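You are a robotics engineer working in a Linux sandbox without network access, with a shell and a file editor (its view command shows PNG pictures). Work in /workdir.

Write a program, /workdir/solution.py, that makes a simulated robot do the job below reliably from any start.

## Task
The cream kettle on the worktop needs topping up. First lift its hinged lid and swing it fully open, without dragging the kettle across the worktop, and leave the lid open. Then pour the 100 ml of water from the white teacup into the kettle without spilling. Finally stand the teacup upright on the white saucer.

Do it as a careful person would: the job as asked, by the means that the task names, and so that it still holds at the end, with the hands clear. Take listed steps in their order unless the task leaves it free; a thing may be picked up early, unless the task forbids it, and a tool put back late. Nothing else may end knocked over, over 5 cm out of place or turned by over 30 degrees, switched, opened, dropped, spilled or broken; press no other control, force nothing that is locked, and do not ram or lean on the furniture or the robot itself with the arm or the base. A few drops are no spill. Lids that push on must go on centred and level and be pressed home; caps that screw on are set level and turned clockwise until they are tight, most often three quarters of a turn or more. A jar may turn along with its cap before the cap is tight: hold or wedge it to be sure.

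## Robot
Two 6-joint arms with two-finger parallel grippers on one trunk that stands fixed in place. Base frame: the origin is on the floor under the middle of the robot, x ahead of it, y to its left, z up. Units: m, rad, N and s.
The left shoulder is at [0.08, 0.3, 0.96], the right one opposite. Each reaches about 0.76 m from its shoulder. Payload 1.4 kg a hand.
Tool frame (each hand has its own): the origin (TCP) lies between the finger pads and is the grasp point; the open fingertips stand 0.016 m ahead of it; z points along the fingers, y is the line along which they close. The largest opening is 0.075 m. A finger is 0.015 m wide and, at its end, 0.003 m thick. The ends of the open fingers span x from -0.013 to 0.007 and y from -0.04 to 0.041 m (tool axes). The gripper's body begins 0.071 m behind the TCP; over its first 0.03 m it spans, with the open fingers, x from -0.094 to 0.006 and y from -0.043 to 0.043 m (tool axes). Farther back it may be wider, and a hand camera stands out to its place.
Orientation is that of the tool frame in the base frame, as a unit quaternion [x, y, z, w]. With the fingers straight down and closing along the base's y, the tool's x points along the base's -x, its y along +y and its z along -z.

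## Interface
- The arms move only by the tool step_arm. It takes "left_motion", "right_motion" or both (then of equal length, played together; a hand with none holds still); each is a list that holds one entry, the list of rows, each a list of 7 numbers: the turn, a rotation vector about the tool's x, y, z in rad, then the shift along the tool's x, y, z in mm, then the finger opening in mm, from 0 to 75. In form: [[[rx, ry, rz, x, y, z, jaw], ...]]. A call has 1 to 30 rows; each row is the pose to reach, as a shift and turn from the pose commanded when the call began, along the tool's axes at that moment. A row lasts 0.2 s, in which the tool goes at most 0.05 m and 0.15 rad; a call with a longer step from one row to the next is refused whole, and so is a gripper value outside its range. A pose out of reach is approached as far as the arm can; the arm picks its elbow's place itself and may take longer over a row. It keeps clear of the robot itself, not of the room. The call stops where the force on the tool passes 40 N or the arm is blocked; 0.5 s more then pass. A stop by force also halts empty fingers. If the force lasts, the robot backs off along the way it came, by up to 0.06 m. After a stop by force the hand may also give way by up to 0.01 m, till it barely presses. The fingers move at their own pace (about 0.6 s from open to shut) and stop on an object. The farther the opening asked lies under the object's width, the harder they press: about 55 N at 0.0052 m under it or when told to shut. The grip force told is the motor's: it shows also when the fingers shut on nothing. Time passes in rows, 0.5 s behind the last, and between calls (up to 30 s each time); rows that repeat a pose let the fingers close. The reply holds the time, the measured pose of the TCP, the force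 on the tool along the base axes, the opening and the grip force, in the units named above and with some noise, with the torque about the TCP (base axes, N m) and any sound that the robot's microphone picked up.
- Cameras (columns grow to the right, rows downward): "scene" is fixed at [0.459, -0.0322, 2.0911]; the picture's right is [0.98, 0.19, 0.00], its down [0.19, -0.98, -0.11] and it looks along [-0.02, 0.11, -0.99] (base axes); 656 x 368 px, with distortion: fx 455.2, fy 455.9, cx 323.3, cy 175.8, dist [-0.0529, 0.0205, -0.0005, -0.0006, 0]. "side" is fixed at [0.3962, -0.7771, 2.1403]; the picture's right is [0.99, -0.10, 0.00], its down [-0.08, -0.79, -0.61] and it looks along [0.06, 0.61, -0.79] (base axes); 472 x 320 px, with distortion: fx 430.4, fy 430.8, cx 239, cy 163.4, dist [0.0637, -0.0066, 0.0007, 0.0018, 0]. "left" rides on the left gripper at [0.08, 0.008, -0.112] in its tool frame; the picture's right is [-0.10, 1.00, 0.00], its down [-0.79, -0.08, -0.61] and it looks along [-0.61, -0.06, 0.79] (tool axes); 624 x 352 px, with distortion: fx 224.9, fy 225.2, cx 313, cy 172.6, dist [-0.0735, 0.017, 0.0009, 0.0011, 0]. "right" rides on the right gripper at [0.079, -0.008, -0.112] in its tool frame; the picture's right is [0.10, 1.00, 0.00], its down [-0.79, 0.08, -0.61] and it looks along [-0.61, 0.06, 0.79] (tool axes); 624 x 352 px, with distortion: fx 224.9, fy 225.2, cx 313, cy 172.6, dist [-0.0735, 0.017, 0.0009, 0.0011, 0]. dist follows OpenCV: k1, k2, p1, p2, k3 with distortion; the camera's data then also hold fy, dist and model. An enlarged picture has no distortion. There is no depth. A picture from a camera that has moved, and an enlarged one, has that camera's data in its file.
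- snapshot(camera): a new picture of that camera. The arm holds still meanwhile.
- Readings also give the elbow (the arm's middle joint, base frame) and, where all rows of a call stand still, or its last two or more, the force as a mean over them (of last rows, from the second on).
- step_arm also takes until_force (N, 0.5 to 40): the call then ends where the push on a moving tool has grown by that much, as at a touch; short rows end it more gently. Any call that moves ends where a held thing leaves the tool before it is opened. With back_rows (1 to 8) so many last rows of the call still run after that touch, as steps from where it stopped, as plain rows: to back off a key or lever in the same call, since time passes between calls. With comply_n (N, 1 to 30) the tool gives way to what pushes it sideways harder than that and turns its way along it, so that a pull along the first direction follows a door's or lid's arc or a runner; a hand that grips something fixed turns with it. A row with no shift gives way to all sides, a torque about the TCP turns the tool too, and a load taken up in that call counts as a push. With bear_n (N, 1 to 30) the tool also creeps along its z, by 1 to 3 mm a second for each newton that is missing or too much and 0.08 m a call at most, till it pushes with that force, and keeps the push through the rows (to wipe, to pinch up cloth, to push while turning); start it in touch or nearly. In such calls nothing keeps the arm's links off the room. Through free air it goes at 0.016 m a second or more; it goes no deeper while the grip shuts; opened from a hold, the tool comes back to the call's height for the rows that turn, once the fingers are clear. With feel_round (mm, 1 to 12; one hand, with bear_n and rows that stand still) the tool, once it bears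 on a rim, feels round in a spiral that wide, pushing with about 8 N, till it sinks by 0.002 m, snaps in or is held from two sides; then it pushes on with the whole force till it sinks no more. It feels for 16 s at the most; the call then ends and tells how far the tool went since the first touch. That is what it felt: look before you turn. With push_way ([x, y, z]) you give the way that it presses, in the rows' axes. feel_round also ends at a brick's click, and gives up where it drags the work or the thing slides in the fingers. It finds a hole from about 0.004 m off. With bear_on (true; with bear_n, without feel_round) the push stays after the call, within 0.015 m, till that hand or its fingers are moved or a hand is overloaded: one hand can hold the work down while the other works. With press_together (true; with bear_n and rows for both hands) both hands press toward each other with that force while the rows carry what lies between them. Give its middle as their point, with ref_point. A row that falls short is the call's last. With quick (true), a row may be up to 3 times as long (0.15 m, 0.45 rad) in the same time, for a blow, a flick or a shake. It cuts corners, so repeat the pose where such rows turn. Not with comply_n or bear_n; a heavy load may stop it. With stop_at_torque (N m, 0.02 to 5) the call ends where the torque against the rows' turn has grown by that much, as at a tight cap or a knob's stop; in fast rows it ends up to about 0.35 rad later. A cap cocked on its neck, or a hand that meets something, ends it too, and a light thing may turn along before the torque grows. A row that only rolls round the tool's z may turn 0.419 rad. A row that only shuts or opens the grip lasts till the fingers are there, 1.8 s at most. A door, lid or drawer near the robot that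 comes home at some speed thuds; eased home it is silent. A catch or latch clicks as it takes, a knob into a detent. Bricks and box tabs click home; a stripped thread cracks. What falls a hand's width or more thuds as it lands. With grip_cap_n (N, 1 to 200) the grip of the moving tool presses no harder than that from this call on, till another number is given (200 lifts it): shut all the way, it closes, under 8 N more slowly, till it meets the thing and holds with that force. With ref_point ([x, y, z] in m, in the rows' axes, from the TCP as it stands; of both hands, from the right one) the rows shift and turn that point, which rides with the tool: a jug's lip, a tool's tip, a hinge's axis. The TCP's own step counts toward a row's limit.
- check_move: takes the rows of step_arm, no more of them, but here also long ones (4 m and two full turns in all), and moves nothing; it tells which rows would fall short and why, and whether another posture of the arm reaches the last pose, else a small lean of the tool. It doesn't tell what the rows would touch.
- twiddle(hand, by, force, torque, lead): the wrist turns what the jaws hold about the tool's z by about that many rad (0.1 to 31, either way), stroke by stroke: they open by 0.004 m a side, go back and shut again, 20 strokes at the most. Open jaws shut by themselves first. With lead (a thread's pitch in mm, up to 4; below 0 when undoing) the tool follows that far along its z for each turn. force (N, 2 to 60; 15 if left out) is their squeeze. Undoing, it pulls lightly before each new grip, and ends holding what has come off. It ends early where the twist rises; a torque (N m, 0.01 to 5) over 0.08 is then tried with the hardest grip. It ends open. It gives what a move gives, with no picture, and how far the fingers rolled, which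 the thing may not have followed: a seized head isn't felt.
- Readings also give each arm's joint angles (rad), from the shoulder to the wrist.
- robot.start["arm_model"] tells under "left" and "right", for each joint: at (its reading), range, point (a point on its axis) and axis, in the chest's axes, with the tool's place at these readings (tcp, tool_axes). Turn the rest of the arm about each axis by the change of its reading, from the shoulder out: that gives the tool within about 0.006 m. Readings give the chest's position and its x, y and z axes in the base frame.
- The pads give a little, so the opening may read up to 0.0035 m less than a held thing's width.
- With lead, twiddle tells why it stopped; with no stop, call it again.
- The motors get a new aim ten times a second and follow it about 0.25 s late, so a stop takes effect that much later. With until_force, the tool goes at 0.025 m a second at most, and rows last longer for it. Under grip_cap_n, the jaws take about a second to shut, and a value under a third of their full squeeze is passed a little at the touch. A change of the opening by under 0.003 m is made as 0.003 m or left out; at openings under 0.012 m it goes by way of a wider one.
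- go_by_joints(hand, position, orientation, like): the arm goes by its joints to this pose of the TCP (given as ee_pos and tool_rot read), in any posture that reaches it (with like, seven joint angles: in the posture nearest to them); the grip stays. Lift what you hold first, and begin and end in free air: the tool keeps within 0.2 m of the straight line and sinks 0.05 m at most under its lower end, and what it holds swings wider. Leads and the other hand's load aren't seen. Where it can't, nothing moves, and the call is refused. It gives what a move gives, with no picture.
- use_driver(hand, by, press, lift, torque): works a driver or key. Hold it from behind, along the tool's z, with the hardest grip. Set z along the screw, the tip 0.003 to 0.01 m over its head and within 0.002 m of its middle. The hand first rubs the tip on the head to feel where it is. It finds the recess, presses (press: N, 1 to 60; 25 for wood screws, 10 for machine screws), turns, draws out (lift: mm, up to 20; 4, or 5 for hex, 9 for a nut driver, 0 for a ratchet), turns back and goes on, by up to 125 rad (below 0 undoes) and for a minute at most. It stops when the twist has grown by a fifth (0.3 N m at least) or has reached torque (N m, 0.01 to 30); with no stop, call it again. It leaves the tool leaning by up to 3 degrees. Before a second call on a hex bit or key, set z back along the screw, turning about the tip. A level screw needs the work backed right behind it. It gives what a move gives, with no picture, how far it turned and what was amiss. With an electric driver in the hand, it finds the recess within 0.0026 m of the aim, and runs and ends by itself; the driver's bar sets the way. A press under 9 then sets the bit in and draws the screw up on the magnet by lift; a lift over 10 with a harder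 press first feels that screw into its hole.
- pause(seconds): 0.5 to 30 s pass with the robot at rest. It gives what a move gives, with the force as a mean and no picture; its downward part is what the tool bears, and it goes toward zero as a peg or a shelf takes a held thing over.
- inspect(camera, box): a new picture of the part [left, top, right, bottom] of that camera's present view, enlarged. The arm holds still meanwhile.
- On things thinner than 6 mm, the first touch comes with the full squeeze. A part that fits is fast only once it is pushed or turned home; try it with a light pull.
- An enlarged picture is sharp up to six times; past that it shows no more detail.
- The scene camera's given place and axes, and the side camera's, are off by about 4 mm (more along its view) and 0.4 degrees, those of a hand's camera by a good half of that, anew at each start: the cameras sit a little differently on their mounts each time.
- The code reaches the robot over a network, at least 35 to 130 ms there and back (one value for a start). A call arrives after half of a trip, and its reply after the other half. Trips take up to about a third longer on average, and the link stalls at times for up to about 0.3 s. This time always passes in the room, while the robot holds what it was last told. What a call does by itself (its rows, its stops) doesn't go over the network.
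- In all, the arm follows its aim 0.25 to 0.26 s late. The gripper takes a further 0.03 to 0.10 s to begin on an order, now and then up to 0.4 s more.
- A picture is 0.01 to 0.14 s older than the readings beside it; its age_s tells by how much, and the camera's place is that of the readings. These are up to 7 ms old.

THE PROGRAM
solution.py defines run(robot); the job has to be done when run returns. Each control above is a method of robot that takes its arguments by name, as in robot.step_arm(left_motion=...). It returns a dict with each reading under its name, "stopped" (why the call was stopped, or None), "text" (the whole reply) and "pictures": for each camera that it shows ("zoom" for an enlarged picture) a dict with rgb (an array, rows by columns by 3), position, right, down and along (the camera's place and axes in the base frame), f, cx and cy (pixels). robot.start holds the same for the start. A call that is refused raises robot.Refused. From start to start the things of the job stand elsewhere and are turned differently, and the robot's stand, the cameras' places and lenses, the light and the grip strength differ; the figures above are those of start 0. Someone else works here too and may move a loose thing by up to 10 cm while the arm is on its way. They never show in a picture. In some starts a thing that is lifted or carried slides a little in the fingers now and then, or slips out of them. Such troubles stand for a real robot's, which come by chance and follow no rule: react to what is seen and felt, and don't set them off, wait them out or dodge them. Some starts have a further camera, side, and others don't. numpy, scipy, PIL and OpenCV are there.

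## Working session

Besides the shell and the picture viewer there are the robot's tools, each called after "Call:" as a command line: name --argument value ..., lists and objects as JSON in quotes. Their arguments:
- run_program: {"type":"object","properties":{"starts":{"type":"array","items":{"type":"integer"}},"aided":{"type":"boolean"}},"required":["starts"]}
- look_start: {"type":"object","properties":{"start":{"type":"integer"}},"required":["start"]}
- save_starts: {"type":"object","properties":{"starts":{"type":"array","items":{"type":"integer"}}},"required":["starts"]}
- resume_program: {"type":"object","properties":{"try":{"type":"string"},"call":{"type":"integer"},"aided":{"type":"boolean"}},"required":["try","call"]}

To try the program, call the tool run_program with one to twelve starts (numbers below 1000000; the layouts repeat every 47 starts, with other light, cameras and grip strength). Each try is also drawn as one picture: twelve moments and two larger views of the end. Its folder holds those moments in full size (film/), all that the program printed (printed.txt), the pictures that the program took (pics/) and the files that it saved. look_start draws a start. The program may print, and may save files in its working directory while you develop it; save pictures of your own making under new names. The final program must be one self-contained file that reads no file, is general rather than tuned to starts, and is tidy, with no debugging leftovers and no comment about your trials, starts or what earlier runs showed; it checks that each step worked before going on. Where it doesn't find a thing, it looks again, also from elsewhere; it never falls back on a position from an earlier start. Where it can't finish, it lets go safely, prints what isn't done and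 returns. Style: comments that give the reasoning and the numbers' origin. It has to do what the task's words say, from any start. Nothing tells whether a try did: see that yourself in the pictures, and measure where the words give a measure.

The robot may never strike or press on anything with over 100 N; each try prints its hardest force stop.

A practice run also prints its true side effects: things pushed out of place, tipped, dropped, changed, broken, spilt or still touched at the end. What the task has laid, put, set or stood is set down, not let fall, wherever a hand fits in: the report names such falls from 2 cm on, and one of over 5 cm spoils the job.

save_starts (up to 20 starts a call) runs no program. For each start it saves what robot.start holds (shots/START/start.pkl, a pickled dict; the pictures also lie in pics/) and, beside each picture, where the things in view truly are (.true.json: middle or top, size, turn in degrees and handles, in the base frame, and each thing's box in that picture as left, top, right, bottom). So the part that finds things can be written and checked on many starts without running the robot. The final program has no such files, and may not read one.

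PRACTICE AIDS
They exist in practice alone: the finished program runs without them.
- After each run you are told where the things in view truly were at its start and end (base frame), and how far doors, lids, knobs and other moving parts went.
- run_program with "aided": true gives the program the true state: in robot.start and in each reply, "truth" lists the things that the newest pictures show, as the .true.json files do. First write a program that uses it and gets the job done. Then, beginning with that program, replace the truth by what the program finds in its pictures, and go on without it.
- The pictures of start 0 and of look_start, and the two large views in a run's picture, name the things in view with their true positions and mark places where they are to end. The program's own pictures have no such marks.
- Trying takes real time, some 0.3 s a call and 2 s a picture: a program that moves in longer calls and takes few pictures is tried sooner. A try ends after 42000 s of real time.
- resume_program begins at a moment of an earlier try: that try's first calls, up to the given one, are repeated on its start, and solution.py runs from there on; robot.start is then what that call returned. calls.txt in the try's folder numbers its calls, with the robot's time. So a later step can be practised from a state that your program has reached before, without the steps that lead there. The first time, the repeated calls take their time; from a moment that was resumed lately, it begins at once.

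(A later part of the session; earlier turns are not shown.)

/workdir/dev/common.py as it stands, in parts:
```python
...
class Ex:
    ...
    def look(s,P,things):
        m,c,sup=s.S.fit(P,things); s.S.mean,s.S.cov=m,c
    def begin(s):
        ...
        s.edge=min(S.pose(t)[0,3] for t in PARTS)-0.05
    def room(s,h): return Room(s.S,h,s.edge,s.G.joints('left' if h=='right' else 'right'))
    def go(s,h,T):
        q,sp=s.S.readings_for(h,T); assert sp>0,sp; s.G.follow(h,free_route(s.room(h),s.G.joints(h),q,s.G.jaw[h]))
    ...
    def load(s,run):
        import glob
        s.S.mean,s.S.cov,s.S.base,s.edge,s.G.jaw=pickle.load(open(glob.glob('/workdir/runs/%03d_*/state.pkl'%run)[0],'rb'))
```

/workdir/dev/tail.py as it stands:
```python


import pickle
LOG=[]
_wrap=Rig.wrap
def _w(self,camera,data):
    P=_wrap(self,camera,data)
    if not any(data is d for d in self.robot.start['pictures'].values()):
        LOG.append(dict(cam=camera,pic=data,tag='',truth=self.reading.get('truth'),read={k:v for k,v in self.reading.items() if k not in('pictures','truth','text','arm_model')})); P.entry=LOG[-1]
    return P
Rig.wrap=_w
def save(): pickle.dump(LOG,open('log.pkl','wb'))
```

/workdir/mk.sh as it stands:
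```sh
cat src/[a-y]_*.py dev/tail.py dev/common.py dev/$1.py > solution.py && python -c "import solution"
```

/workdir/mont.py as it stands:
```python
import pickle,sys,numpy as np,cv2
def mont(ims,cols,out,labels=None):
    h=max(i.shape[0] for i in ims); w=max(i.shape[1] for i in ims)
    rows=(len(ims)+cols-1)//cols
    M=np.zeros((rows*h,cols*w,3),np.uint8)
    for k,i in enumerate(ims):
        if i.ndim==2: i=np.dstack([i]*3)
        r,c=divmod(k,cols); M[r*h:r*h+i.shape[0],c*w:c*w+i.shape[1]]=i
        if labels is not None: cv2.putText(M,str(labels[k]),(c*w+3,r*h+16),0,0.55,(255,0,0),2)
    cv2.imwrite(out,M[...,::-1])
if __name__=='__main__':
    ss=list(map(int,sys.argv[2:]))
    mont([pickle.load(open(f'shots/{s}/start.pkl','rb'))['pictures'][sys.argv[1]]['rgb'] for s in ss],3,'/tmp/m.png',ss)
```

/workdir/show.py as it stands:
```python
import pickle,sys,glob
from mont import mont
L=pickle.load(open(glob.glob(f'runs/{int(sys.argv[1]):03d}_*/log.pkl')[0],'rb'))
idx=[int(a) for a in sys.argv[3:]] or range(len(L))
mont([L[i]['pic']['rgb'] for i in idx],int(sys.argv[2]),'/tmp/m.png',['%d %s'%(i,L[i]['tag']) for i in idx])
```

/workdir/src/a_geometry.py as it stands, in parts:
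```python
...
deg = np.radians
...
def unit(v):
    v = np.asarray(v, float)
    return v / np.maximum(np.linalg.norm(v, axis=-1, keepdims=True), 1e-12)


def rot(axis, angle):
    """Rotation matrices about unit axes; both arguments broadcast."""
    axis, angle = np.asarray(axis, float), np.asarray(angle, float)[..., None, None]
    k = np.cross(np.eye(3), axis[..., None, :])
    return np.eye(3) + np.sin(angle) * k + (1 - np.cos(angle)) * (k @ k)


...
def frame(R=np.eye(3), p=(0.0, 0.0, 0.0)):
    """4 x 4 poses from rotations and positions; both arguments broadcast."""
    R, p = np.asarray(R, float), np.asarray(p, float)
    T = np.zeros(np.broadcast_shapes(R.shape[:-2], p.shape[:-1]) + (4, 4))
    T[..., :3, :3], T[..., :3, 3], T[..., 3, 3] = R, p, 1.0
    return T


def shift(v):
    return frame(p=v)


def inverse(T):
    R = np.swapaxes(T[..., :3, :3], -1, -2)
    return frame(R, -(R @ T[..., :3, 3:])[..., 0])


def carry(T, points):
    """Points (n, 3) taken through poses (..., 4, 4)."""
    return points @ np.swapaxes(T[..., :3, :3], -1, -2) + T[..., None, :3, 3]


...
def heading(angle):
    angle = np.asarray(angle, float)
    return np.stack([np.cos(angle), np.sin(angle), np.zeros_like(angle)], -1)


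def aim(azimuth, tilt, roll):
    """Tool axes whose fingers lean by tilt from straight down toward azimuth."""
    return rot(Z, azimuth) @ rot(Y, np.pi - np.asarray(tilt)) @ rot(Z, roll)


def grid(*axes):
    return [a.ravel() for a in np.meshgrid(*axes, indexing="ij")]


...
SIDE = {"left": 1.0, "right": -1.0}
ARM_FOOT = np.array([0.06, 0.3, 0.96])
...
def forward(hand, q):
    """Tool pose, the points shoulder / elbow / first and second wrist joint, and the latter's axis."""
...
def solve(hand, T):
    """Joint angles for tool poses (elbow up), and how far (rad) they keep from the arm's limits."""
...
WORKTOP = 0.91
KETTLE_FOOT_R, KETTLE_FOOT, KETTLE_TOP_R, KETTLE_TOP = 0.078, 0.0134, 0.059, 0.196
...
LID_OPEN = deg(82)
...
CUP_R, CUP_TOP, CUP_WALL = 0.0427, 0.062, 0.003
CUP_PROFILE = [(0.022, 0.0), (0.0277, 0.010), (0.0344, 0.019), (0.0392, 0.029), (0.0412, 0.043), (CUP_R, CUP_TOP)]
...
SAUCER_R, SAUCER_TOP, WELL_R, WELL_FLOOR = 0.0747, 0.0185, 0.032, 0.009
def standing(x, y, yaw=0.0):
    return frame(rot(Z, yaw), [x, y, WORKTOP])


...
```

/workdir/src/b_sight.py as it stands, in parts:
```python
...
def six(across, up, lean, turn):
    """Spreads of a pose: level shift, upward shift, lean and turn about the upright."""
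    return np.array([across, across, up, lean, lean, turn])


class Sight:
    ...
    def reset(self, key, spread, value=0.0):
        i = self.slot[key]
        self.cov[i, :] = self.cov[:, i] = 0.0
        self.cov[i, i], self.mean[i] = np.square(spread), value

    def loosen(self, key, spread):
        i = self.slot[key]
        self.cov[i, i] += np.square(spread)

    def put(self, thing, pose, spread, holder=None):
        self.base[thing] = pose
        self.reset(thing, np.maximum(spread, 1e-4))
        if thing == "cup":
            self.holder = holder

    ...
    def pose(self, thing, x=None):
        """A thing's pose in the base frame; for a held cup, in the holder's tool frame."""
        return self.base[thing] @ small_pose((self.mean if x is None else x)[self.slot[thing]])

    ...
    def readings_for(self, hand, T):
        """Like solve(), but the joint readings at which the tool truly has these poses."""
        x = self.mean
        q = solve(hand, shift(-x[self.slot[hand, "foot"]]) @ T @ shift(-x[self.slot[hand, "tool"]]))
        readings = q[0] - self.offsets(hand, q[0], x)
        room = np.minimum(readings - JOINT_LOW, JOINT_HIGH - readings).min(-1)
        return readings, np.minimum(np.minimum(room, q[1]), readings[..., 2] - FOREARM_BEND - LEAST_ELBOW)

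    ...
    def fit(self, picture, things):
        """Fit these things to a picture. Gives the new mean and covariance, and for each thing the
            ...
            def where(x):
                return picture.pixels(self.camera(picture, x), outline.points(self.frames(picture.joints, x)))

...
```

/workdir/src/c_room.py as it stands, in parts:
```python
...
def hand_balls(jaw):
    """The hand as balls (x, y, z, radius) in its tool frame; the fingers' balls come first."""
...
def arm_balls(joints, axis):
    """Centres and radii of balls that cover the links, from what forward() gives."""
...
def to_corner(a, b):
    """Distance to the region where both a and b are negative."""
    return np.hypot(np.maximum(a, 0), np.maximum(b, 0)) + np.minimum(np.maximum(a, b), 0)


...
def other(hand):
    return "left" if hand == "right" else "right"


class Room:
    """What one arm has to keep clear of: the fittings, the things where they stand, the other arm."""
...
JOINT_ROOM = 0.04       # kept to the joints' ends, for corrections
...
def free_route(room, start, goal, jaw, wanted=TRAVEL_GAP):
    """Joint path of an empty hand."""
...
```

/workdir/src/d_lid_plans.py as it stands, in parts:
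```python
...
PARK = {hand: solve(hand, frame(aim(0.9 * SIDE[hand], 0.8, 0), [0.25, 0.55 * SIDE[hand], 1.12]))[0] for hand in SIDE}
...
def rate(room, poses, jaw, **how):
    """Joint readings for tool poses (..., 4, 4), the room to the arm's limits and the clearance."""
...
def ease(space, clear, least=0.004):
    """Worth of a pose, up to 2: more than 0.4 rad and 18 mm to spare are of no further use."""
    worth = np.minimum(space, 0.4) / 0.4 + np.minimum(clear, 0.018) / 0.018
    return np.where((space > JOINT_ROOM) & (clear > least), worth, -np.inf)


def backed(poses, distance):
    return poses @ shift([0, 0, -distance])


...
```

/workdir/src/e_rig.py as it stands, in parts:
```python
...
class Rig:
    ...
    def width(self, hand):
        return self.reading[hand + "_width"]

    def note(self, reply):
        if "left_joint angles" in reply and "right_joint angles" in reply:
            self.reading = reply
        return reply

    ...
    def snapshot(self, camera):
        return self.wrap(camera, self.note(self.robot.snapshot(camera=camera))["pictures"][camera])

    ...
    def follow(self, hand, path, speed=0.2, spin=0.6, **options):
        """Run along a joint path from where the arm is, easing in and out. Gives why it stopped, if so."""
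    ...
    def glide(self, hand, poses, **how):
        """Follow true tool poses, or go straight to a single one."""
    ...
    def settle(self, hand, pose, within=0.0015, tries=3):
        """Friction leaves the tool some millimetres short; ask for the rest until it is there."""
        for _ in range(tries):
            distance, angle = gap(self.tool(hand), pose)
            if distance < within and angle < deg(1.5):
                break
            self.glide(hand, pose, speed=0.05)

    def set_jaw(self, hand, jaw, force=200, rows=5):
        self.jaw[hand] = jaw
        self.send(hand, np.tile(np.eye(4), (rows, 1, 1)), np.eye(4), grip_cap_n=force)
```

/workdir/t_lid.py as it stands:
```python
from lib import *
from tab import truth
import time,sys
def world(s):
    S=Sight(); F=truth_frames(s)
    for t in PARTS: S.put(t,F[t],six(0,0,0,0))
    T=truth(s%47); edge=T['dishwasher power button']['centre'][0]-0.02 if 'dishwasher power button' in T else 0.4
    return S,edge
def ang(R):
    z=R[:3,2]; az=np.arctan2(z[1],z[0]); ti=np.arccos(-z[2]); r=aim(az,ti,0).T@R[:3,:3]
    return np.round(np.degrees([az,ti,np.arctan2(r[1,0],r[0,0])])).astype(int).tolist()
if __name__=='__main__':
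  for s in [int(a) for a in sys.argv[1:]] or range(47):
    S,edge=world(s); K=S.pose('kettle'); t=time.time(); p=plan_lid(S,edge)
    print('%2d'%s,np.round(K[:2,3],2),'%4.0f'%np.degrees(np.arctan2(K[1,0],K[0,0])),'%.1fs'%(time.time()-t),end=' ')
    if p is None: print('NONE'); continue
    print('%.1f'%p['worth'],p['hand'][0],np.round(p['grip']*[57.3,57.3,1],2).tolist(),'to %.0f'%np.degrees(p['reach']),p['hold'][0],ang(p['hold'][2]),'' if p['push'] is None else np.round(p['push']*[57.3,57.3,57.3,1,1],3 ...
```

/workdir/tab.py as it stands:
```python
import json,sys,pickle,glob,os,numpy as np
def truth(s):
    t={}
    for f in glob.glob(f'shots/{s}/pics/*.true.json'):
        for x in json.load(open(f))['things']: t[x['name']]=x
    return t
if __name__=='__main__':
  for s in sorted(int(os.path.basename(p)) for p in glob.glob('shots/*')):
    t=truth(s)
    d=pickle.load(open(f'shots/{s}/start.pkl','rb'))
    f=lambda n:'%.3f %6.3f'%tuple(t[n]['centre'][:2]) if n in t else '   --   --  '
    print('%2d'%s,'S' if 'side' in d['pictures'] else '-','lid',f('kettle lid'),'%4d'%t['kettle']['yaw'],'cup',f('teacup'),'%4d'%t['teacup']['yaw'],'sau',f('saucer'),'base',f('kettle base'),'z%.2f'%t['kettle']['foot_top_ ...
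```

```bash
cd /workdir && cat > src/d_m_cup_plans.py <<'E'


# ---------------------------------------------------------------------------- choosing how to handle the cup
# The cup is wider than the hand opens and its handle may point anywhere, so it is taken by the rim,
# one finger inside and one outside. "held" is always the cup's pose in the tool frame.

RIM_JAW = 0.03          # 13 mm to spare on each side of the wall
RIM_DEPTH = 0.021       # of the fingertip under the rim; the water stands about 26 mm under it
WALL_SLOPE = np.arctan2(CUP_R - CUP_PROFILE[-2][0], CUP_TOP - CUP_PROFILE[-2][1])
LIFT = 0.045            # straight up and down at each end of a carry
POUR_TILTS = deg([0, 25, 45, 65, 85, 102])      # the wall slopes down to the lip from 86 degrees on
MOUTH = np.array([-0.004, 0.0, KETTLE_TOP])     # the middle of what the open lid leaves free


def rim_grips():
    """Held poses, by the side of the cup and the fingers' tilt, and by the place round the rim."""
    side, tilt = grid([1, -1], deg([25, 36, 46, 54]))
    height = CUP_TOP - RIM_DEPTH + 0.016 * np.cos(tilt) + 0.006 * np.sin(tilt)
    tool = frame(rot(Y, WALL_SLOPE) @ aim(side * np.pi / 2, tilt, 0.0), height[:, None] * Z + (CUP_R - 0.003) * X)
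    places = deg(np.arange(35, 326, 5))     # the outer finger keeps off the handle
    return inverse(frame(rot(Z, places)) @ tool[:, None])


def raised(poses, height=LIFT):
    return shift(height * Z) @ poses


def standing_worth(room, cups, held, jaw=RIM_JAW):
    """Worth of the hand's being at cups that stand (or are to stand) at these poses, and over them."""
    tools = cups @ inverse(held)
    low = rate(room, tools, jaw, touching=("cup", "worktop"), cup=held, resting=("cup", "cup handle", "worktop", "saucer"))
    high = rate(room, raised(tools), jaw, touching=("cup",), cup=held, resting=("cup", "cup handle"))
    return np.minimum(ease(*low[1:]), ease(*high[1:]))


def plan_picks(room, cup):
    """For each kind of grip, the best two places well apart on the rim, as (worth, held)."""
    grips = rim_grips()
    worth = standing_worth(room, cup, grips)
    picks = []
    for kind, row in zip(grips, worth):
        for _ in range(2):
            i = row.argmax()
            if np.isfinite(row[i]):
                picks.append((row[i], kind[i]))
                row[max(i - 6, 0):i + 7] = -np.inf
    return picks


def plan_set_down(room, held, feet):
    """For feet (n, 3): the worth and the pose of the best way to stand the held cup there."""
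    cups = frame(rot(Z, deg(np.arange(0, 360, 7.5))), feet[:, None])
    worth = standing_worth(room, cups, held)
    return worth.max(1), cups[np.arange(len(feet)), worth.argmax(1)]


def well(sight):
    return sight.pose("saucer")[:3, 3] + WELL_FLOOR * Z


def pouring(kettle, way, tilt):
    """The cup's pose while it pours. A way is: the lip's angle round the cup, the direction of the
    stream, how much that turns with the tilt, and the lip's shift from over the mouth (x, y, z)."""
    way = np.asarray(way)
    lip, azimuth = way[..., 0], way[..., 1] + way[..., 2] * (tilt - deg(60))
    radii, heights = np.array(CUP_PROFILE).T
    hang = max(((CUP_TOP - heights) * np.cos(tilt) - (CUP_R - radii) * np.sin(tilt)).max(), 0.0)
    # The stream lands about a centimetre ahead of the lip.
    place = carry(kettle, MOUTH[None])[0] - 0.01 * heading(azimuth) + way[..., 3:] + hang * Z
    return (frame(rot(Z, azimuth) @ rot(Y, tilt) @ rot(Z, -lip), place)
            @ shift(-CUP_R * heading(lip) - CUP_TOP * Z))


def plan_pour(room, held):
    """The worth and the way of the best pour with the cup held like this."""
    kettle = room.poses["kettle"]
    fingers = inverse(held)[:2, 3]
    lips = np.arctan2(fingers[1], fingers[0]) + deg(np.arange(75, 286, 15))
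    lips = lips[np.cos(lips) < np.cos(deg(40))]     # the water keeps off the fingers and the handle
    inward = unit((ARM_FOOT * [1, SIDE[room.hand], 1] - kettle[:3, 3]) * [1, 1, 0])
    lip, azimuth, twist, nearer, above = grid(lips, deg(np.arange(0, 360, 10)), [0.0, -0.4, 0.4],
                                              [0.0, 0.018], [0.02, 0.04])
    ways = np.c_[lip, azimuth, twist, nearer[:, None] * inward + above[:, None] * Z]
    cost = 25 * nearer + 15 * (above - 0.02) + 0.3 * np.abs(twist)
    space = np.min([room.sight.readings_for(room.hand, pouring(kettle, ways, tilt) @ inverse(held))[1]
                    for tilt in POUR_TILTS], 0)
    keep = np.argsort(cost - np.minimum(space, 0.4) / 0.4 + 10 * (space < JOINT_ROOM))[:1200]
    ways, cost, worth, before = ways[keep], cost[keep], np.where(space[keep] > JOINT_ROOM, 2.0, -np.inf), None
    for tilt in POUR_TILTS[::-1]:
        alive = np.isfinite(worth)
        ways, cost, worth = ways[alive], cost[alive], worth[alive]
        if not len(ways):
            return -np.inf, None
        q, space, clear = rate(room, pouring(kettle, ways, tilt) @ inverse(held), CUP_WALL, cup=held)
        worth = np.minimum(worth, ease(space, clear, 0.008))
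        if before is not None:
            worth[np.abs(q - before[alive]).max(-1) > 1.0] = -np.inf
        before = q
    return (worth - cost).max(), ways[(worth - cost).argmax()]
E
mv src/d_lid_plans.py src/d_l_lid_plans.py
cat > t_cup.py <<'E'
from t_lid import *
for s in [int(a) for a in sys.argv[1:]] or range(47):
    S,edge=world(s); S.reset('lid',1e-3,LID_OPEN); K=S.pose('kettle'); t=time.time(); C=S.pose('cup')
    out='%2d %s %4.0f'%(s,np.round(K[:2,3],2),np.degrees(np.arctan2(K[1,0],K[0,0])))
    for h in SIDE:
        room=Room(S,h,edge,PARK[other(h)]); picks=plan_picks(room,C)
        away=Room(S,h,edge,PARK[other(h)]); del away.poses['cup']
        res=[]
        for w,held in picks or [(-9,g) for g in rim_grips()[:,29]]:
            pw,way=plan_pour(away,held); sw=plan_set_down(away,held,well(S)[None])[0][0]
            res.append((min(w,2)+pw+(max(sw,-1)+1)/2,w,pw,sw,held,way))
        r=max(res,key=lambda r:r[0] if np.isfinite(r[0]) else -99)
        out+=' | %s pick %4.1f pour %4.1f sau %4.1f'%(h[0],*r[1:4])
        if r[5] is not None:
            f=inverse(r[4])[:2,3]; out+=' ti%2d lip%4.0f az%4.0f %4.1f %2.0f %2.0f'%(ang(inverse(r[4]))[1],np.degrees(r[5][0]-np.arctan2(f[1],f[0])),np.degrees(r[5][1]),r[5][2],1000*np.hypot(*r[5][3:5]),1000*r[5][5])
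        else: out+=' '*31
    print(out,'%.0fs'%(time.time()-t))
E
export OMP_NUM_THREADS=1; (python t_cup.py $(seq 0 23) > /tmp/a.txt &  python t_cup.py $(seq 24 46) > /tmp/b.txt; wait); cat /tmp/a.txt /tmp/b.txt
```

```text
 0 [0.6  0.14]  -71 | l pick  2.0 pour -inf sau -inf                                | r pick -9.0 pour -inf sau -inf                                1s
 1 [0.59 0.01]   11 | l pick  1.6 pour -inf sau -inf                                | r pick -9.0 pour -inf sau  2.0                                1s
 2 [ 0.47 -0.16]  169 | l pick  1.6 pour -inf sau -inf                                | r pick  1.6 pour -inf sau  2.0                                0s
 3 [0.64 0.04]   57 | l pick  1.7 pour -inf sau -inf                                | r pick -9.0 pour -inf sau  2.0                                1s
 4 [0.68 0.04]  -87 | l pick  2.0 pour -inf sau -inf                                | r pick  1.6 pour -inf sau  2.0                                1s
 5 [ 0.65 -0.02] -127 | l pick  1.5 pour -inf sau -inf                                | r pick -9.0 pour -inf sau  2.0                                1s
 6 [ 0.72 -0.04]  159 | l pick  1.1 pour -inf sau -inf                                | r pick -9.0 pour -inf sau  2.0                                1s
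 7 [0.64 0.08] -155 | l pick  2.0 pour -inf sau -inf                                | r pick -9.0 pour -inf sau  2.0                                1s
 8 [ 0.64 -0.11]  -76 | l pick  2.0 pour -inf sau -inf                                | r pick -9.0 pour -inf sau  2.0                                1s
 9 [0.62 0.  ]   45 | l pick  1.2 pour -inf sau -inf                                | r pick -9.0 pour -inf sau  1.9                                0s
10 [ 0.56 -0.08]  147 | l pick  2.0 pour -inf sau -inf                                | r pick -9.0 pour -inf sau  2.0                                0s
11 [0.55 0.03]  -29 | l pick  1.2 pour -inf sau -inf                                | r pick -9.0 pour -inf sau  2.0                                1s
12 [ 0.67 -0.04]  176 | l pick  2.0 pour -inf sau -inf                                | r pick  2.0 pour -inf sau  2.0                                1s
13 [0.55 0.14]  127 | l pick  1.6 pour -inf sau -inf                                | r pick -9.0 pour -inf sau  2.0                                1s
14 [0.66 0.08]  134 | l pick  2.0 pour -inf sau -inf                                | r pick -9.0 pour -inf sau  2.0                                1s
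15 [0.57 0.01] -169 | l pick  1.7 pour -inf sau -inf                                | r pick -9.0 pour -inf sau  1.9                                1s
16 [ 0.61 -0.03] -159 | l pick  2.0 pour -inf sau -inf                                | r pick -9.0 pour -inf sau  1.9                                1s
17 [0.61 0.03]   45 | l pick  2.0 pour -inf sau -inf                                | r pick -9.0 pour -inf sau  2.0                                1s
18 [0.65 0.07]  153 | l pick  2.0 pour -inf sau -inf                                | r pick -9.0 pour -inf sau  2.0                                1s
19 [ 0.74 -0.15]  160 | l pick  2.0 pour -inf sau -inf                                | r pick  1.6 pour -inf sau  2.0                                1s
20 [0.67 0.06]   98 | l pick  2.0 pour -inf sau -inf                                | r pick -9.0 pour -inf sau  2.0                                1s
21 [0.73 0.09]  113 | l pick  2.0 pour -inf sau -inf                                | r pick -9.0 pour -inf sau  2.0                                1s
22 [0.6  0.02]  129 | l pick  1.6 pour -inf sau -inf                                | r pick -9.0 pour -inf sau  2.0                                0s
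23 [ 0.68 -0.01]   80 | l pick  2.0 pour -inf sau -inf                                | r pick -9.0 pour -inf sau  2.0                                1s
24 [ 0.6  -0.06]  117 | l pick  2.0 pour -inf sau -inf                                | r pick -9.0 pour -inf sau  2.0                                1s
25 [ 0.58 -0.06] -164 | l pick  2.0 pour -inf sau -inf                                | r pick -9.0 pour -inf sau  2.0                                0s
26 [0.55 0.03]   21 | l pick  2.0 pour -inf sau -inf                                | r pick -9.0 pour -inf sau  2.0                                1s
27 [ 0.63 -0.01]   29 | l pick  2.0 pour -inf sau -inf                                | r pick -9.0 pour -inf sau  2.0                                1s
28 [ 0.59 -0.01]   -3 | l pick  2.0 pour -inf sau -inf                                | r pick  2.0 pour -inf sau  2.0                                1s
29 [0.67 0.07]   15 | l pick  1.8 pour -inf sau -inf                                | r pick -9.0 pour -inf sau  2.0                                1s
30 [0.61 0.04] -131 | l pick  2.0 pour -inf sau -inf                                | r pick -9.0 pour -inf sau  2.0                                1s
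31 [0.65 0.11] -180 | l pick  1.5 pour -inf sau -inf                                | r pick -9.0 pour -inf sau  2.0                                1s
32 [0.66 0.05] -180 | l pick  1.3 pour -inf sau -inf                                | r pick -9.0 pour -inf sau  2.0                                0s
33 [0.54 0.  ]  -21 | l pick  2.0 pour -inf sau -inf                                | r pick -9.0 pour -inf sau  2.0                                1s
34 [0.68 0.05]   27 | l pick  2.0 pour -inf sau -inf                                | r pick -9.0 pour -inf sau  2.0                                1s
35 [ 0.59 -0.08] -176 | l pick  1.2 pour -inf sau -inf                                | r pick -9.0 pour -inf sau  2.0                                0s
36 [0.64 0.04]  -59 | l pick  2.0 pour -inf sau -inf                                | r pick -9.0 pour -inf sau  2.0                                1s
37 [ 0.7 -0.1] -171 | l pick  2.0 pour -inf sau -inf                                | r pick  1.3 pour -inf sau  2.0                                1s
38 [ 0.52 -0.12] -171 | l pick  1.9 pour -inf sau -inf                                | r pick  1.6 pour -inf sau  2.0                                0s
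39 [0.71 0.07] -123 | l pick  2.0 pour -inf sau -inf                                | r pick -9.0 pour -inf sau  2.0                                1s
40 [0.7  0.02] -165 | l pick  2.0 pour -inf sau -inf                                | r pick -9.0 pour -inf sau  2.0                                1s
41 [0.57 0.05]   -2 | l pick  1.4 pour -inf sau -inf                                | r pick -9.0 pour -inf sau  2.0                                1s
42 [ 0.62 -0.03]   45 | l pick  2.0 pour -inf sau -inf                                | r pick -9.0 pour -inf sau  2.0                                1s
43 [0.59 0.01]  120 | l pick  2.0 pour -inf sau -inf                                | r pick -9.0 pour -inf sau -inf                                0s
44 [ 0.65 -0.01] -134 | l pick  1.8 pour -inf sau -inf                                | r pick  1.6 pour -inf sau  2.0                                1s
45 [0.66 0.02] -100 | l pick  2.0 pour -inf sau -inf                                | r pick -9.0 pour -inf sau  1.9                                0s
46 [0.67 0.04]   53 | l pick  1.5 pour -inf sau -inf                                | r pick -9.0 pour -inf sau  2.0                                1s
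```

```bash
cd /workdir && cat > t_tmp.py <<'E'
from t_lid import *
h='left'
def body(p):
    r,z=np.hypot(p[...,0],p[...,1]),p[...,2]
    return to_corner(r-np.interp(z,[0.03,KETTLE_TOP],[KETTLE_FOOT_R,KETTLE_TOP_R]),z-KETTLE_TOP)
B=hand_balls(0.005)
def env(held,lip,tilt,above=0.015):
    D,az=grid(np.arange(0.4,0.8,0.01),deg(np.arange(0,360,7.5)))
    way=np.c_[0*az+lip,az,0*az,D,0*az,0*az+above]; K=standing(0.064,0.3)
    T=pouring(K,way,deg(tilt))@inverse(held); q,sp=solve(h,T); ok=sp>0.04
    if not ok.any(): return 0,0
    _,J,ax=forward(h,q[ok]); c,r=arm_balls(J,ax); P=np.concatenate([carry(T[ok],B[:,:3]),c],1)-np.c_[0.06+D[ok],0.3+0*D[ok],WORKTOP+0*D[ok]][:,None]
    cl=(body(P)-np.r_[B[:,3],r]).min(1); ok[ok]=cl>0.008
    if not ok.any(): return 0,0
    i=np.argmax(np.where(ok,D+0.001*sp,0)); return D[i],np.degrees(az[i])
def rimg(side,tilt):
    height = CUP_TOP - RIM_DEPTH + 0.016 * np.cos(tilt) + 0.006 * np.sin(tilt)
    return inverse(frame(rot(Y, WALL_SLOPE) @ aim(side * np.pi / 2, tilt, 0.0), height* Z + (CUP_R - 0.003) * X))
if __name__=='__main__':
  for name,held in [('rim54',rimg(1,deg(54))),('rim62',rimg(1,deg(62))),('handle58',inverse(frame(aim(np.pi,deg(58),0),[0.062,0,0.045])))]:
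    print(name)
    for psi in range(45,330,15):
        R=[env(held,deg(psi),t) for t in (0,20,30,45,65,85,100)]
        if min(r[0] for r in R[2:])>0.45: print(psi,' '.join('%.2f@%3.0f'%r for r in R))
E
python t_tmp.py; python - <<'E'
import sys; sys.path.insert(0,'/workdir')
from t_lid import *
d=np.array([[np.hypot(*(world(s)[0].pose('kettle')[:2,3]-[0.06,0.3*k])) for k in (1,-1)] for s in range(47)])
print(np.round(np.sort(d[:,0]),2)); print(np.round(np.sort(d.min(1)),2))
E
```

```text
rim54
165 0.55@ 45 0.48@ 60 0.46@ 75 0.47@ 98 0.54@120 0.63@135 0.69@142
180 0.54@ 60 0.50@ 75 0.50@ 82 0.53@105 0.60@120 0.67@135 0.72@142
195 0.53@ 68 0.52@ 90 0.54@ 98 0.58@112 0.65@120 0.71@135 0.74@135
210 0.52@ 82 0.54@ 98 0.57@105 0.62@120 0.69@128 0.73@135 0.74@135
rim62
150 0.61@ 38 0.51@ 45 0.48@ 53 0.45@ 75 0.48@105 0.56@128 0.63@135
165 0.60@ 45 0.54@ 60 0.52@ 68 0.51@ 82 0.56@112 0.63@128 0.68@135
180 0.59@ 60 0.56@ 75 0.56@ 82 0.57@ 98 0.62@112 0.68@128 0.71@135
195 0.58@ 75 0.58@ 82 0.59@ 90 0.62@105 0.67@112 0.71@128 0.74@128
210 0.57@ 90 0.59@ 98 0.62@105 0.66@112 0.70@120 0.73@128 0.74@128
handle58
75 0.60@270 0.63@255 0.66@255 0.70@248 0.75@240 0.77@240 0.78@240
90 0.61@285 0.61@270 0.63@262 0.66@255 0.71@248 0.75@240 0.78@240
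105 0.63@300 0.59@285 0.59@278 0.60@262 0.65@255 0.71@240 0.75@240
120 0.64@308 0.56@300 0.54@292 0.53@278 0.57@255 0.64@240 0.70@232
240 0.64@ 53 0.56@ 60 0.54@ 68 0.53@ 82 0.57@105 0.64@120 0.70@128
255 0.63@ 60 0.59@ 75 0.59@ 82 0.60@ 98 0.65@105 0.71@120 0.75@120
270 0.61@ 75 0.61@ 90 0.63@ 98 0.66@105 0.71@112 0.75@120 0.78@120
285 0.60@ 90 0.63@105 0.66@105 0.70@112 0.75@120 0.77@120 0.78@120
[0.52 0.55 0.55 0.56 0.57 0.57 0.59 0.61 0.61 0.61 0.61 0.61 0.61 0.61
 0.62 0.62 0.63 0.63 0.63 0.63 0.63 0.64 0.64 0.64 0.64 0.65 0.65 0.65
 0.65 0.65 0.65 0.66 0.66 0.66 0.67 0.67 0.67 0.68 0.69 0.7  0.7  0.7
 0.7  0.71 0.74 0.75 0.82]
[0.43 0.49 0.52 0.55 0.55 0.55 0.56 0.57 0.57 0.57 0.58 0.59 0.59 0.6
 0.61 0.61 0.61 0.61 0.61 0.61 0.61 0.62 0.62 0.62 0.63 0.63 0.64 0.64
 0.64 0.64 0.65 0.65 0.65 0.66 0.66 0.66 0.66 0.67 0.67 0.67 0.67 0.69
 0.69 0.7  0.7  0.7  0.71]
```

```bash
cd /workdir && cat > t_tmp2.py <<'E'
from t_lid import *
from t_tmp import rimg
G={'rim+':rimg(1,deg(58)),'rim-':rimg(-1,deg(58))}
for t in (58,75,90): G['h%d'%t]=inverse(frame(aim(np.pi,deg(t),0),[0.063,0,0.044]))
def need(room,held,tilt):
    K=room.poses['kettle']
    for r in (0,0.012,0.024,0.034):
        lip,az,a,up=grid(deg(np.arange(45,316,15)),deg(np.arange(0,360,10)),deg(np.arange(0,360,45)) if r else [0.],[0.014,0.035,0.06])
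        way=np.c_[lip,az,0*az,r*heading(a)+up[:,None]*Z]
        T=pouring(K,way,deg(tilt))@inverse(held); sp=room.sight.readings_for(room.hand,T)[1]
        i=np.flatnonzero(sp>0.04)
        if len(i)>2500: i=np.random.default_rng(0).choice(i,2500,replace=False)
        if len(i) and rate(room,T[i],0.01,cup=held)[2].max()>0.008: return int(r*1000)
    return 99
for s in [int(a) for a in sys.argv[1:]] or range(47):
    S,edge=world(s); S.reset('lid',1e-3,LID_OPEN); K=S.pose('kettle')
    out='%2d %s %4.0f'%(s,np.round(K[:2,3],2),np.degrees(np.arctan2(K[1,0],K[0,0])))
    for h in SIDE:
        room=Room(S,h,edge,PARK[other(h)]); del room.poses['cup']; out+=' | '
        for n,held in G.items():
            v=0
            for t in (30,50,95):
                if v<99: v=max(v,need(room,held,t))
            out+='%3s'%(v if v<99 else '.')
    print(out,flush=True)
E
export OMP_NUM_THREADS=1; (python t_tmp2.py $(seq 0 23) > /tmp/a.txt &  python t_tmp2.py $(seq 24 46) > /tmp/b.txt; wait); cat /tmp/a.txt /tmp/b.txt
```

```text
 0 [0.6  0.14]  -71 |  12  0  0  0  0 |   .  .  0  0  0
 1 [0.59 0.01]   11 |   0 12  0  0  0 |  12  0  0  0  0
 2 [ 0.47 -0.16]  169 |  12  0  0  0  0 |   0  0  0  0  0
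 3 [0.64 0.04]   57 |   0 12  0  0  0 |  24 34  0  0  0
 4 [0.68 0.04]  -87 |  34 24  0  0  0 |   .  . 12  0  0
 5 [ 0.65 -0.02] -127 |   . 34  0  0  0 |   . 34 12  0  0
 6 [ 0.72 -0.04]  159 |   .  .  . 34 34 |   .  . 24  0  0
 7 [0.64 0.08] -155 |  24  0  0  0  0 |   .  .  . 12 12
 8 [ 0.64 -0.11]  -76 |   .  . 12  0  0 |  12  0  0  0  0
 9 [0.62 0.  ]   45 |   0 12  0  0  0 |  12 24  0  0  0
10 [ 0.56 -0.08]  147 |  24 24 12  0  0 |   0 12  0  0  0
11 [0.55 0.03]  -29 |   0  0  0  0  0 |  12  0  0  0  0
12 [ 0.67 -0.04]  176 |   .  . 34  0  0 |   .  . 12  0  0
13 [0.55 0.14]  127 |   0  0  0  0  0 |  12 24  0  0  0
14 [0.66 0.08]  134 |  12 34  0  0  0 |   .  . 24  0  0
15 [0.57 0.01] -169 |   0  0  0  0  0 |   0  0  0  0  0
16 [ 0.61 -0.03] -159 |   .  0  0  0  0 |  12 12 12  0 12
17 [0.61 0.03]   45 |   0 12  0  0  0 |  12 24  0  0  0
18 [0.65 0.07]  153 |  34 24 24  0  0 |   .  . 12  0  0
19 [ 0.74 -0.15]  160 |   .  .  .  .  . |   .  . 34  0  0
20 [0.67 0.06]   98 |  12  .  0  0  0 |   .  . 12  0  0
21 [0.73 0.09]  113 |   .  . 24  0  0 |   .  .  . 24  0
22 [0.6  0.02]  129 |   0 12  0  0  0 |   0 24  0  0  0
23 [ 0.68 -0.01]   80 |   .  .  0  0  0 |   .  .  0  0  0
24 [ 0.6  -0.06]  117 |  12  . 12  0  0 |   0 12  0  0  0
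25 [ 0.58 -0.06] -164 |  24  0  0  0  0 |   0  0  0  0  0
26 [0.55 0.03]   21 |   0 12  0  0  0 |  12  0  0  0  0
27 [ 0.63 -0.01]   29 |   0 12  0  0  0 |  24 24  0  0  0
28 [ 0.59 -0.01]   -3 |   0 12  0  0  0 |  12  0  0  0  0
29 [0.67 0.07]   15 |  12 24  0  0  0 |   .  . 24  0  0
30 [0.61 0.04] -131 |  12  0  0  0  0 |  34 34 12  0  0
31 [0.65 0.11] -180 |  12  0  0  0  0 |   .  .  .  0  0
32 [0.66 0.05] -180 |   . 24 12  0  0 |   .  . 24  0  0
33 [0.54 0.  ]  -21 |   0 12  0  0  0 |  12  0  0  0  0
34 [0.68 0.05]   27 |  24 34  0  0  0 |   .  . 34  0  0
35 [ 0.59 -0.08] -176 |   . 12  0  0  0 |   0  0  0  0  0
36 [0.64 0.04]  -59 |  12 12  0  0  0 |   . 34  0  0  0
37 [ 0.7 -0.1] -171 |   .  .  . 24  0 |   .  . 34 12 12
38 [ 0.52 -0.12] -171 |  24  0  0  0  0 |   0  0  0  0  0
39 [0.71 0.07] -123 |   .  .  0  0  0 |   .  .  . 24  0
40 [0.7  0.02] -165 |   .  . 24  0  0 |   .  .  . 24 12
41 [0.57 0.05]   -2 |   0 12  0  0  0 |  12  0  0  0  0
42 [ 0.62 -0.03]   45 |  12 24  0  0  0 |   0 24  0  0  0
43 [0.59 0.01]  120 |   0  0  0  0  0 |   0 12  0  0  0
44 [ 0.65 -0.01] -134 |   . 24  0  0  0 |   .  . 24  0  0
45 [0.66 0.02] -100 |  24 12  0  0  0 |   .  . 12  0  0
46 [0.67 0.04]   53 |  12 24  0  0  0 |   .  . 12  0  0
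```

```bash
cd /workdir && python - <<'E'
s=open('src/d_m_cup_plans.py').read()
a=s.index('def pouring')
s=s[:a]+'''def pouring(kettle, way):
    """The cup's pose while it pours. A way is: its tilt, the lip's angle round the cup, the stream's
    direction, the shift (x, y) of where the stream lands, and the cup's height over the kettle."""
    way = np.asarray(way)
    tilt, lip, azimuth = way[..., 0], way[..., 1], way[..., 2]
    radii, heights = np.array(CUP_PROFILE).T
    hang = ((CUP_TOP - heights) * np.cos(tilt)[..., None] - (CUP_R - radii) * np.sin(tilt)[..., None]).max(-1)
    place = carry(kettle, MOUTH[None])[0] - STREAM_AHEAD * heading(azimuth) + way[..., 3:] + hang[..., None] * Z
    return (frame(rot(Z, azimuth) @ rot(Y, tilt) @ rot(Z, -lip), place)
            @ shift(-CUP_R * heading(lip) - CUP_TOP * Z))


def pour_stage(room, held, tilt, lip, azimuth):
    """For each lip and direction, the best way at this tilt, its joint readings and its cost."""
    kettle = room.poses["kettle"]
    inward = unit((ARM_FOOT * [1, SIDE[room.hand], 1] - kettle[:3, 3]) * [1, 1, 0])
    off_lid = -kettle[:3, 0]
    shifts = [(0, 0), (0.012, 0), (0, 0.012), (0.022, 0), (0.015, 0.015), (0, 0.022), (0.032, 0), (0.022, 0.022)]
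    wet = tilt > DRY_TILT
    shifts += [(0.05, 0), (0.07, 0), (0.045, 0.03)] * (not wet)
    shifts = [a * inward + b * off_lid + c * Z for a, b in shifts for c in (0.016, 0.028, 0.045)]
    shifts = [s for s in shifts if not wet or np.hypot(*s[:2]) < 0.0335]
    price = [(np.hypot(*s[:2]) / (0.028 if wet else 0.09)) ** 2 + 12 * (s[2] - 0.016) for s in shifts]
    ways, joints, cost = np.zeros((len(lip), 6)), np.zeros((len(lip), 6)), np.full(len(lip), np.inf)
    for k in np.argsort(price):
        i = np.flatnonzero(cost > price[k] + 0.15)
        tried = np.c_[np.full(len(i), tilt), lip[i], azimuth[i], np.tile(shifts[k], (len(i), 1))]
        q, space, clear = rate(room, pouring(kettle, tried) @ inverse(held), PINCH, cup=held)
        total = price[k] + 2.0 - ease(space, clear, 0.008)
        better = total < cost[i]
        ways[i[better]], joints[i[better]], cost[i[better]] = tried[better], q[better], total[better]
    return ways[cost < np.inf], joints[cost < np.inf], cost[cost < np.inf]


def plan_pour(room, held):
    """The cost and the ways, one for each of POUR_TILTS, of the best pour with the cup held like this."""
    fingers = inverse(held)[:2, 3]
    lips = deg(np.arange(45, 316, 15))      # the water keeps off the handle and the fingers
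    lips = lips[np.cos(lips - np.arctan2(fingers[1], fingers[0])) < np.cos(deg(44))]
    lip, azimuth = grid(lips, deg(np.arange(0, 360, 10)))
    paths = None
    for tilt in POUR_TILTS:
        ways, joints, cost = pour_stage(room, held, tilt, lip, azimuth)
        if paths is not None and len(ways):
            turn = (ways[:, None, 1:3] - paths[:, -1, 1:3] + np.pi) % (2 * np.pi) - np.pi
            steps = np.abs(joints[:, None] - last_joints).max(-1)
            # A lip that wanders swirls the water, and a stream that swings is harder to aim.
            totals = last_cost + 1.5 * (turn ** 2).sum(-1) + 0.8 * steps ** 2 + np.where(steps > 0.9, np.inf, 0)
            source, rows = totals.argmin(1), np.arange(len(ways))
            ways[:, 1:3] = paths[source, -1, 1:3] + turn[rows, source]
            paths, cost = np.concatenate([paths[source], ways[:, None]], 1), cost + totals[rows, source]
        elif len(ways):
            paths = ways[:, None]
        if not np.isfinite(cost).any():
            return np.inf, None
        last_joints, last_cost = joints, cost
    return cost.min(), paths[cost.argmin()]
'''
s=s.replace("POUR_TILTS = deg([0, 25, 45, 65, 85, 102])      # the wall slopes down to the lip from 86 degrees on","POUR_TILTS = deg([16, 28, 42, 58, 78, 98])      # the wall slopes down to the lip from 86 degrees on\nDRY_TILT = deg(20)      # 100 ml reach the lip at about 34 degrees\nSTREAM_AHEAD = 0.008\nPINCH = 0.008")
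s=s.replace('''def raised(''','''def handle_grip(tilt):
    """The held pose with the handle between the pads and the fingers' ends 3 mm from the wall."""
    return inverse(frame(aim(np.pi, tilt, 0.0), [0.0635, 0.0, 0.047]))


def raised(''')
open('src/d_m_cup_plans.py','w').write(s)
E
cat > t_pour.py <<'E'
from t_lid import *
from t_tmp import rimg
G={'rim+':rimg(1,deg(56))@frame(rot(Z,np.pi/2)),'rim-':rimg(-1,deg(56))@frame(rot(Z,-np.pi/2)),'h60':handle_grip(deg(60)),'h75':handle_grip(deg(75))}
for s in [int(a) for a in sys.argv[1:]] or range(47):
    S,edge=world(s); S.reset('lid',1e-3,LID_OPEN); K=S.pose('kettle'); t=time.time()
    out='%2d %s %4.0f'%(s,np.round(K[:2,3],2),np.degrees(np.arctan2(K[1,0],K[0,0])))
    for h in SIDE:
        room=Room(S,h,edge,PARK[other(h)]); del room.poses['cup']; out+=' | '
        for n,held in G.items():
            c,w=plan_pour(room,held); out+='%5.1f'%c if w is not None else '    .'
            if len(sys.argv)==2 and w is not None: print(h,n); print(np.round(w*[57.3,57.3,57.3,1000,1000,1000]))
    print(out,'%.0fs'%(time.time()-t),flush=True)
E
export OMP_NUM_THREADS=1; (python t_pour.py $(seq 0 23) > /tmp/a.txt &  python t_pour.py $(seq 24 46) > /tmp/b.txt; wait); cat /tmp/a.txt /tmp/b.txt
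```

```text
 0 [0.6  0.14]  -71 |  11.0  1.9  0.7  0.6 |     .    .  2.3  0.9 6s
 1 [0.59 0.01]   11 |   2.8 11.9  0.8  0.7 |   8.6  4.0  1.0  0.7 7s
 2 [ 0.47 -0.16]  169 |     .  5.2  1.7  0.7 |     .  4.1  1.9  0.9 11s
 3 [0.64 0.04]   57 |   3.2 11.9  1.0  0.6 |     .    .  1.7  0.8 6s
 4 [0.68 0.04]  -87 |     .    .  1.4  0.7 |     .    .  3.0  1.0 3s
 5 [ 0.65 -0.02] -127 |     .    .  1.4  0.7 |     .    .  4.2  1.3 4s
 6 [ 0.72 -0.04]  159 |     .    .    .    . |     .    .    .  1.4 1s
 7 [0.64 0.08] -155 |     .  4.2  1.4  0.7 |     .    .    .    . 5s
 8 [ 0.64 -0.11]  -76 |     .    .  3.2  1.0 |  12.9  2.4  0.9  0.6 6s
 9 [0.62 0.  ]   45 |   3.4    .  1.0  0.6 |   5.3  9.3  1.3  0.7 7s
10 [ 0.56 -0.08]  147 |     .    .    .    . |   2.0    .  1.0  0.7 7s
11 [0.55 0.03]  -29 |   3.8  3.7  1.0  0.7 |     .  1.9  0.8  0.6 9s
12 [ 0.67 -0.04]  176 |     .    .    .  3.4 |     .    .  5.7  1.4 4s
13 [0.55 0.14]  127 |   3.6  6.1  1.5  0.8 |     .    .  1.3  0.7 9s
14 [0.66 0.08]  134 |     .    .  3.5  1.2 |     .    .  3.3  0.9 4s
15 [0.57 0.01] -169 |     .  3.5  1.5  0.6 |     .    .  3.3  1.3 7s
16 [ 0.61 -0.03] -159 |     .  5.6  1.4  0.7 |     .    .    .  5.8 5s
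17 [0.61 0.03]   45 |   2.5    .  1.0  0.6 |   5.6  9.0  1.4  0.7 7s
18 [0.65 0.07]  153 |     .    .    .  8.3 |     .    .  3.0  0.9 4s
19 [ 0.74 -0.15]  160 |     .    .    .    . |     .    .  8.6  1.9 2s
20 [0.67 0.06]   98 |     .    .  1.4  0.8 |     .    .  2.6  0.8 4s
21 [0.73 0.09]  113 |     .    .  4.4  1.2 |     .    .    .  4.9 2s
22 [0.6  0.02]  129 |     .    .  2.8  1.1 |   3.3    .  1.1  0.7 6s
23 [ 0.68 -0.01]   80 |     .    .  2.2  0.8 |     .    .  1.9  0.7 3s
24 [ 0.6  -0.06]  117 |     .    .  3.7  1.0 |   2.0 11.4  0.9  0.6 7s
25 [ 0.58 -0.06] -164 |     .  4.3  1.4  0.8 |     . 11.8  6.0  3.2 10s
26 [0.55 0.03]   21 |   1.8 11.4  0.7  0.6 |   6.6  3.3  0.8  0.7 9s
27 [ 0.63 -0.01]   29 |   4.3    .  1.1  0.6 |   6.5  6.9  1.9  0.9 7s
28 [ 0.59 -0.01]   -3 |   3.6 13.0  0.9  0.7 |  13.0  2.9  0.8  0.7 8s
29 [0.67 0.07]   15 |   5.3 14.5  1.2  0.7 |     .    .  4.0  1.2 5s
30 [0.61 0.04] -131 |     .  2.7  1.0  0.6 |     .    .  8.1  2.3 7s
31 [0.65 0.11] -180 |     .    .  4.8  1.6 |     .    .    .  2.8 4s
32 [0.66 0.05] -180 |     .    .  5.5  1.6 |     .    .    .  1.5 4s
33 [0.54 0.  ]  -21 |   3.0  5.7  0.9  0.6 |  11.0  2.0  0.7  0.6 9s
34 [0.68 0.05]   27 |     .    .  1.6  0.7 |     .    .  5.1  1.9 3s
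35 [ 0.59 -0.08] -176 |     .    .  2.3  0.9 |     .    .  3.2  1.6 8s
36 [0.64 0.04]  -59 |  12.9  4.5  1.1  0.7 |     .    .  1.4  0.7 6s
37 [ 0.7 -0.1] -171 |     .    .    .  5.1 |     .    .    . 10.3 2s
38 [ 0.52 -0.12] -171 |     .  4.2  1.3  0.7 |     .  4.6  3.7  2.6 11s
39 [0.71 0.07] -123 |     .    .  1.8  0.8 |     .    .    .  9.7 3s
40 [0.7  0.02] -165 |     .    .    .  1.4 |     .    .    .    . 1s
41 [0.57 0.05]   -2 |   2.4  8.8  0.7  0.6 |  12.3  3.1  0.9  0.7 9s
42 [ 0.62 -0.03]   45 |   4.7    .  1.2  0.6 |   4.6  9.0  1.0  0.7 6s
43 [0.59 0.01]  120 |   5.9    .  2.1  0.7 |   2.5 12.8  0.9  0.6 8s
44 [ 0.65 -0.01] -134 |     .    .  1.5  0.7 |     .    .    .  2.0 4s
45 [0.66 0.02] -100 |     .    .  1.2  0.7 |     .    .  2.4  0.9 4s
46 [0.67 0.04]   53 |     .    .  1.3  0.7 |     .    .  2.8  1.0 3s
```

```bash
cd /workdir && tail -1 runs/026_start33/calls.txt; python - <<'E'
s=open('dev/common.py').read()
s=s.replace("s.G.joints('left' if h=='right' else 'right'))","s.G.joints(other(h)),s.G.jaw[other(h)])")
s=s.replace("m,c,sup=s.S.fit(P,things); s.S.mean,s.S.cov=m,c","m,c,sup=s.S.fit(P,things); s.S.mean,s.S.cov=m,c; return {k:(round(float(v[0]),2),int(v[1])) for k,v in sup.items()}")
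open('dev/common.py','w').write(s)
E
cat > dev/ex12.py <<'E'
def run(robot):
  try:
    E=Ex(robot); G,S=E.G,E.S; E.load(20); G.jaw={'left':0.0,'right':0.06}; h='left'; S.reset('lid',1e-3,LID_OPEN); S.loosen('kettle',six(.002,0,0,.02))
    for k in ('right','left'): G.follow(k,free_route(E.room(k),G.joints(k),PARK[k],G.jaw[k]))
    print(E.look(G.snapshot('scene'),['kettle','cup']),S.pose('cup')[:3,3])
    G.note(robot.inspect(camera='scene',box=[270,70,400,200]))
    held=handle_grip(deg(58)); g=inverse(held); G.set_jaw(h,0.036)
    E.go(h,S.pose('cup')@backed(g,.08)); print(E.look(G.snapshot(h),['cup','kettle']))
    G.glide(h,S.pose('cup')@backed(g,.035),speed=.06); print(E.look(G.snapshot(h),['cup']))
    G.glide(h,S.pose('cup')@backed(g,.012),speed=.04); print(E.look(G.snapshot(h),['cup']))
    G.glide(h,S.pose('cup')@g,speed=.03); print((inverse(S.pose('cup'))@G.tool(h))[:3,3]); G.settle(h,S.pose('cup')@g); print((inverse(S.pose('cup'))@G.tool(h))[:3,3]); G.snapshot(h)
    G.set_jaw(h,0,200,6); print('w',G.width(h),G.reading['text'][-200:]); held=inverse(G.tool(h))@S.pose('cup'); S.put('cup',held,six(.002,.002,.04,.06),h)
    G.glide(h,raised(G.tool(h),.05),speed=.05); print(E.look(G.snapshot(h),['cup']),S.mean[S.slot['cup']],G.width(h))
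    C=G.tool(h)@S.pose('cup'); print(C[:3,2:].T,[t for t in G.reading['truth'] if t['name']=='teacup'])
    S.holder=h; E.keep()
  finally: save()
E
sh mk.sh ex12
```

```text
143 194.0 s inspect
```

Call:
resume_program --try "runs/026_start33" --call 143 --aided true

```text
start 33: the program ran to its end; ended at 220 s after 16 calls; force stops 0; side effects: teacup is still touched; picture: runs/027_start33/film.png
truly, at the start (base frame, m): kettle lid middle [0.535, 0.001, 1.109], turned to -0.0 degrees (shut 0.0, open 82.0); teacup middle [0.469, 0.263, 0.941], turned -171.0 degrees; kettle middle [0.561, -0.009, 1.008], turned -21.0 degrees; saucer middle [0.519, -0.363, 0.92], turned 1.0 degrees; dishwasher start button middle [0.4, -0.17, 0.771], slid to -0.0 (shut 0.0, open 0.002); dishwasher power button middle [0.4, 0.17, 0.771], slid to -0.0 (shut 0.0, open 0.002); dishwasher program dial middle [0.391, 0.11, 0.777], turned to 0.0 degrees (shut 0.0, open 240.0); kettle switch middle [0.548, -0.108, 0.932], turned to -0.0 degrees (shut 0.0, open 14.0); top right waiters' station drawer middle [0.626, -0.472, 0.788], slid to 0.0 (shut 0.0, open 0.475); kettle base middle [0.728, -0.304, 0.921], turned -90.0 degrees; second right waiters' station drawer middle [0.626, -0.472, 0.642], slid to 0.0 (shut 0.0, open 0.475)
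truly, at the end (base frame, m): kettle lid middle [0.581, -0.018, 1.166], turned to 81.9 degrees (shut 0.0, open 82.0); teacup middle [0.459, 0.267, 0.965], turned -173.0 degrees; kettle middle [0.561, -0.01, 1.008], turned -22.0 degrees; saucer middle [0.519, -0.363, 0.92], turned 1.0 degrees; dishwasher program dial middle [0.391, 0.11, 0.777], turned to 0.0 degrees (shut 0.0, open 240.0); kettle switch middle [0.547, -0.109, 0.932], turned to 0.0 degrees (shut 0.0, open 14.0)
truly, parts that move: kettle lid turns from 0 (shut) to 82 (open) degrees: -0 at the start, -0 to 82 on the way, 81.9 at the end; dishwasher start button slides from 0 (shut) to 2 (open) mm: -0 at the start, -0 to -0 on the way, -0 at the end; dishwasher power button slides from 0 (shut) to 2 (open) mm: -0 at the start, -0 to -0 on the way, -0 at the end; dishwasher program dial turns from 0 (shut) to 240 (open) degrees: 0 at the start, 0 to 0 on the way, 0 at the end; kettle switch turns from 0 (shut) to 14 (open) degrees: -0 at the start, -0 to -0 on the way, 0 at the end; top right waiters' station drawer slides from 0 (shut) to 475 (open) mm: 0 at the start, 0 to 0 on the way, 0 at the end; second right waiters' station drawer slides from 0 (shut) to 475 (open) mm: 0 at the start, 0 to 0 on the way, 0 at the end
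{'kettle': (0.68, 360), 'cup': (0.5, 104)} [0.473 0.26  0.91 ]
{'cup': (0.72, 232), 'kettle': (0.89, 604)}
{'cup': (0.61, 204)}
{'cup': (0.45, 196)}
[0.064 0.    0.048]
[0.064 0.    0.048]
w 0.0109 elbow: [0.0289, -0.258, 1.2138]
left joints allow a turn about the tool's z of: [2.269, -1.92]
chest position: [-0.0001, 0.0001, 0.9598]
chest axes: [[1.0, 0.0, 0.0], [0.0, 1.0, 0.0], [0.0, 0.0, 1.0]]
{'cup': (0.74, 228)} [ 0.001 -0.     0.001  0.008  0.022  0.012] 0.0109
[[ 0.053 -0.011  0.999]
 [ 0.457  0.263  0.936]] [{'name': 'teacup', 'centre': [0.459, 0.267, 0.965], 'size': [0.112, 0.086, 0.062], 'yaw': -173.0, 'tilt': 5, 'foot_top_z': [0.928, 1.002], 'handles': [[0.408, 0.26, 0.979]]}]
```

```bash
cd /workdir && cat runs/027_start33/calls.txt | tail -3; python show.py 27 2
```

```text
157 217.6 s step_arm
158 220.0 s step_arm
159 220.1 s snapshot
```

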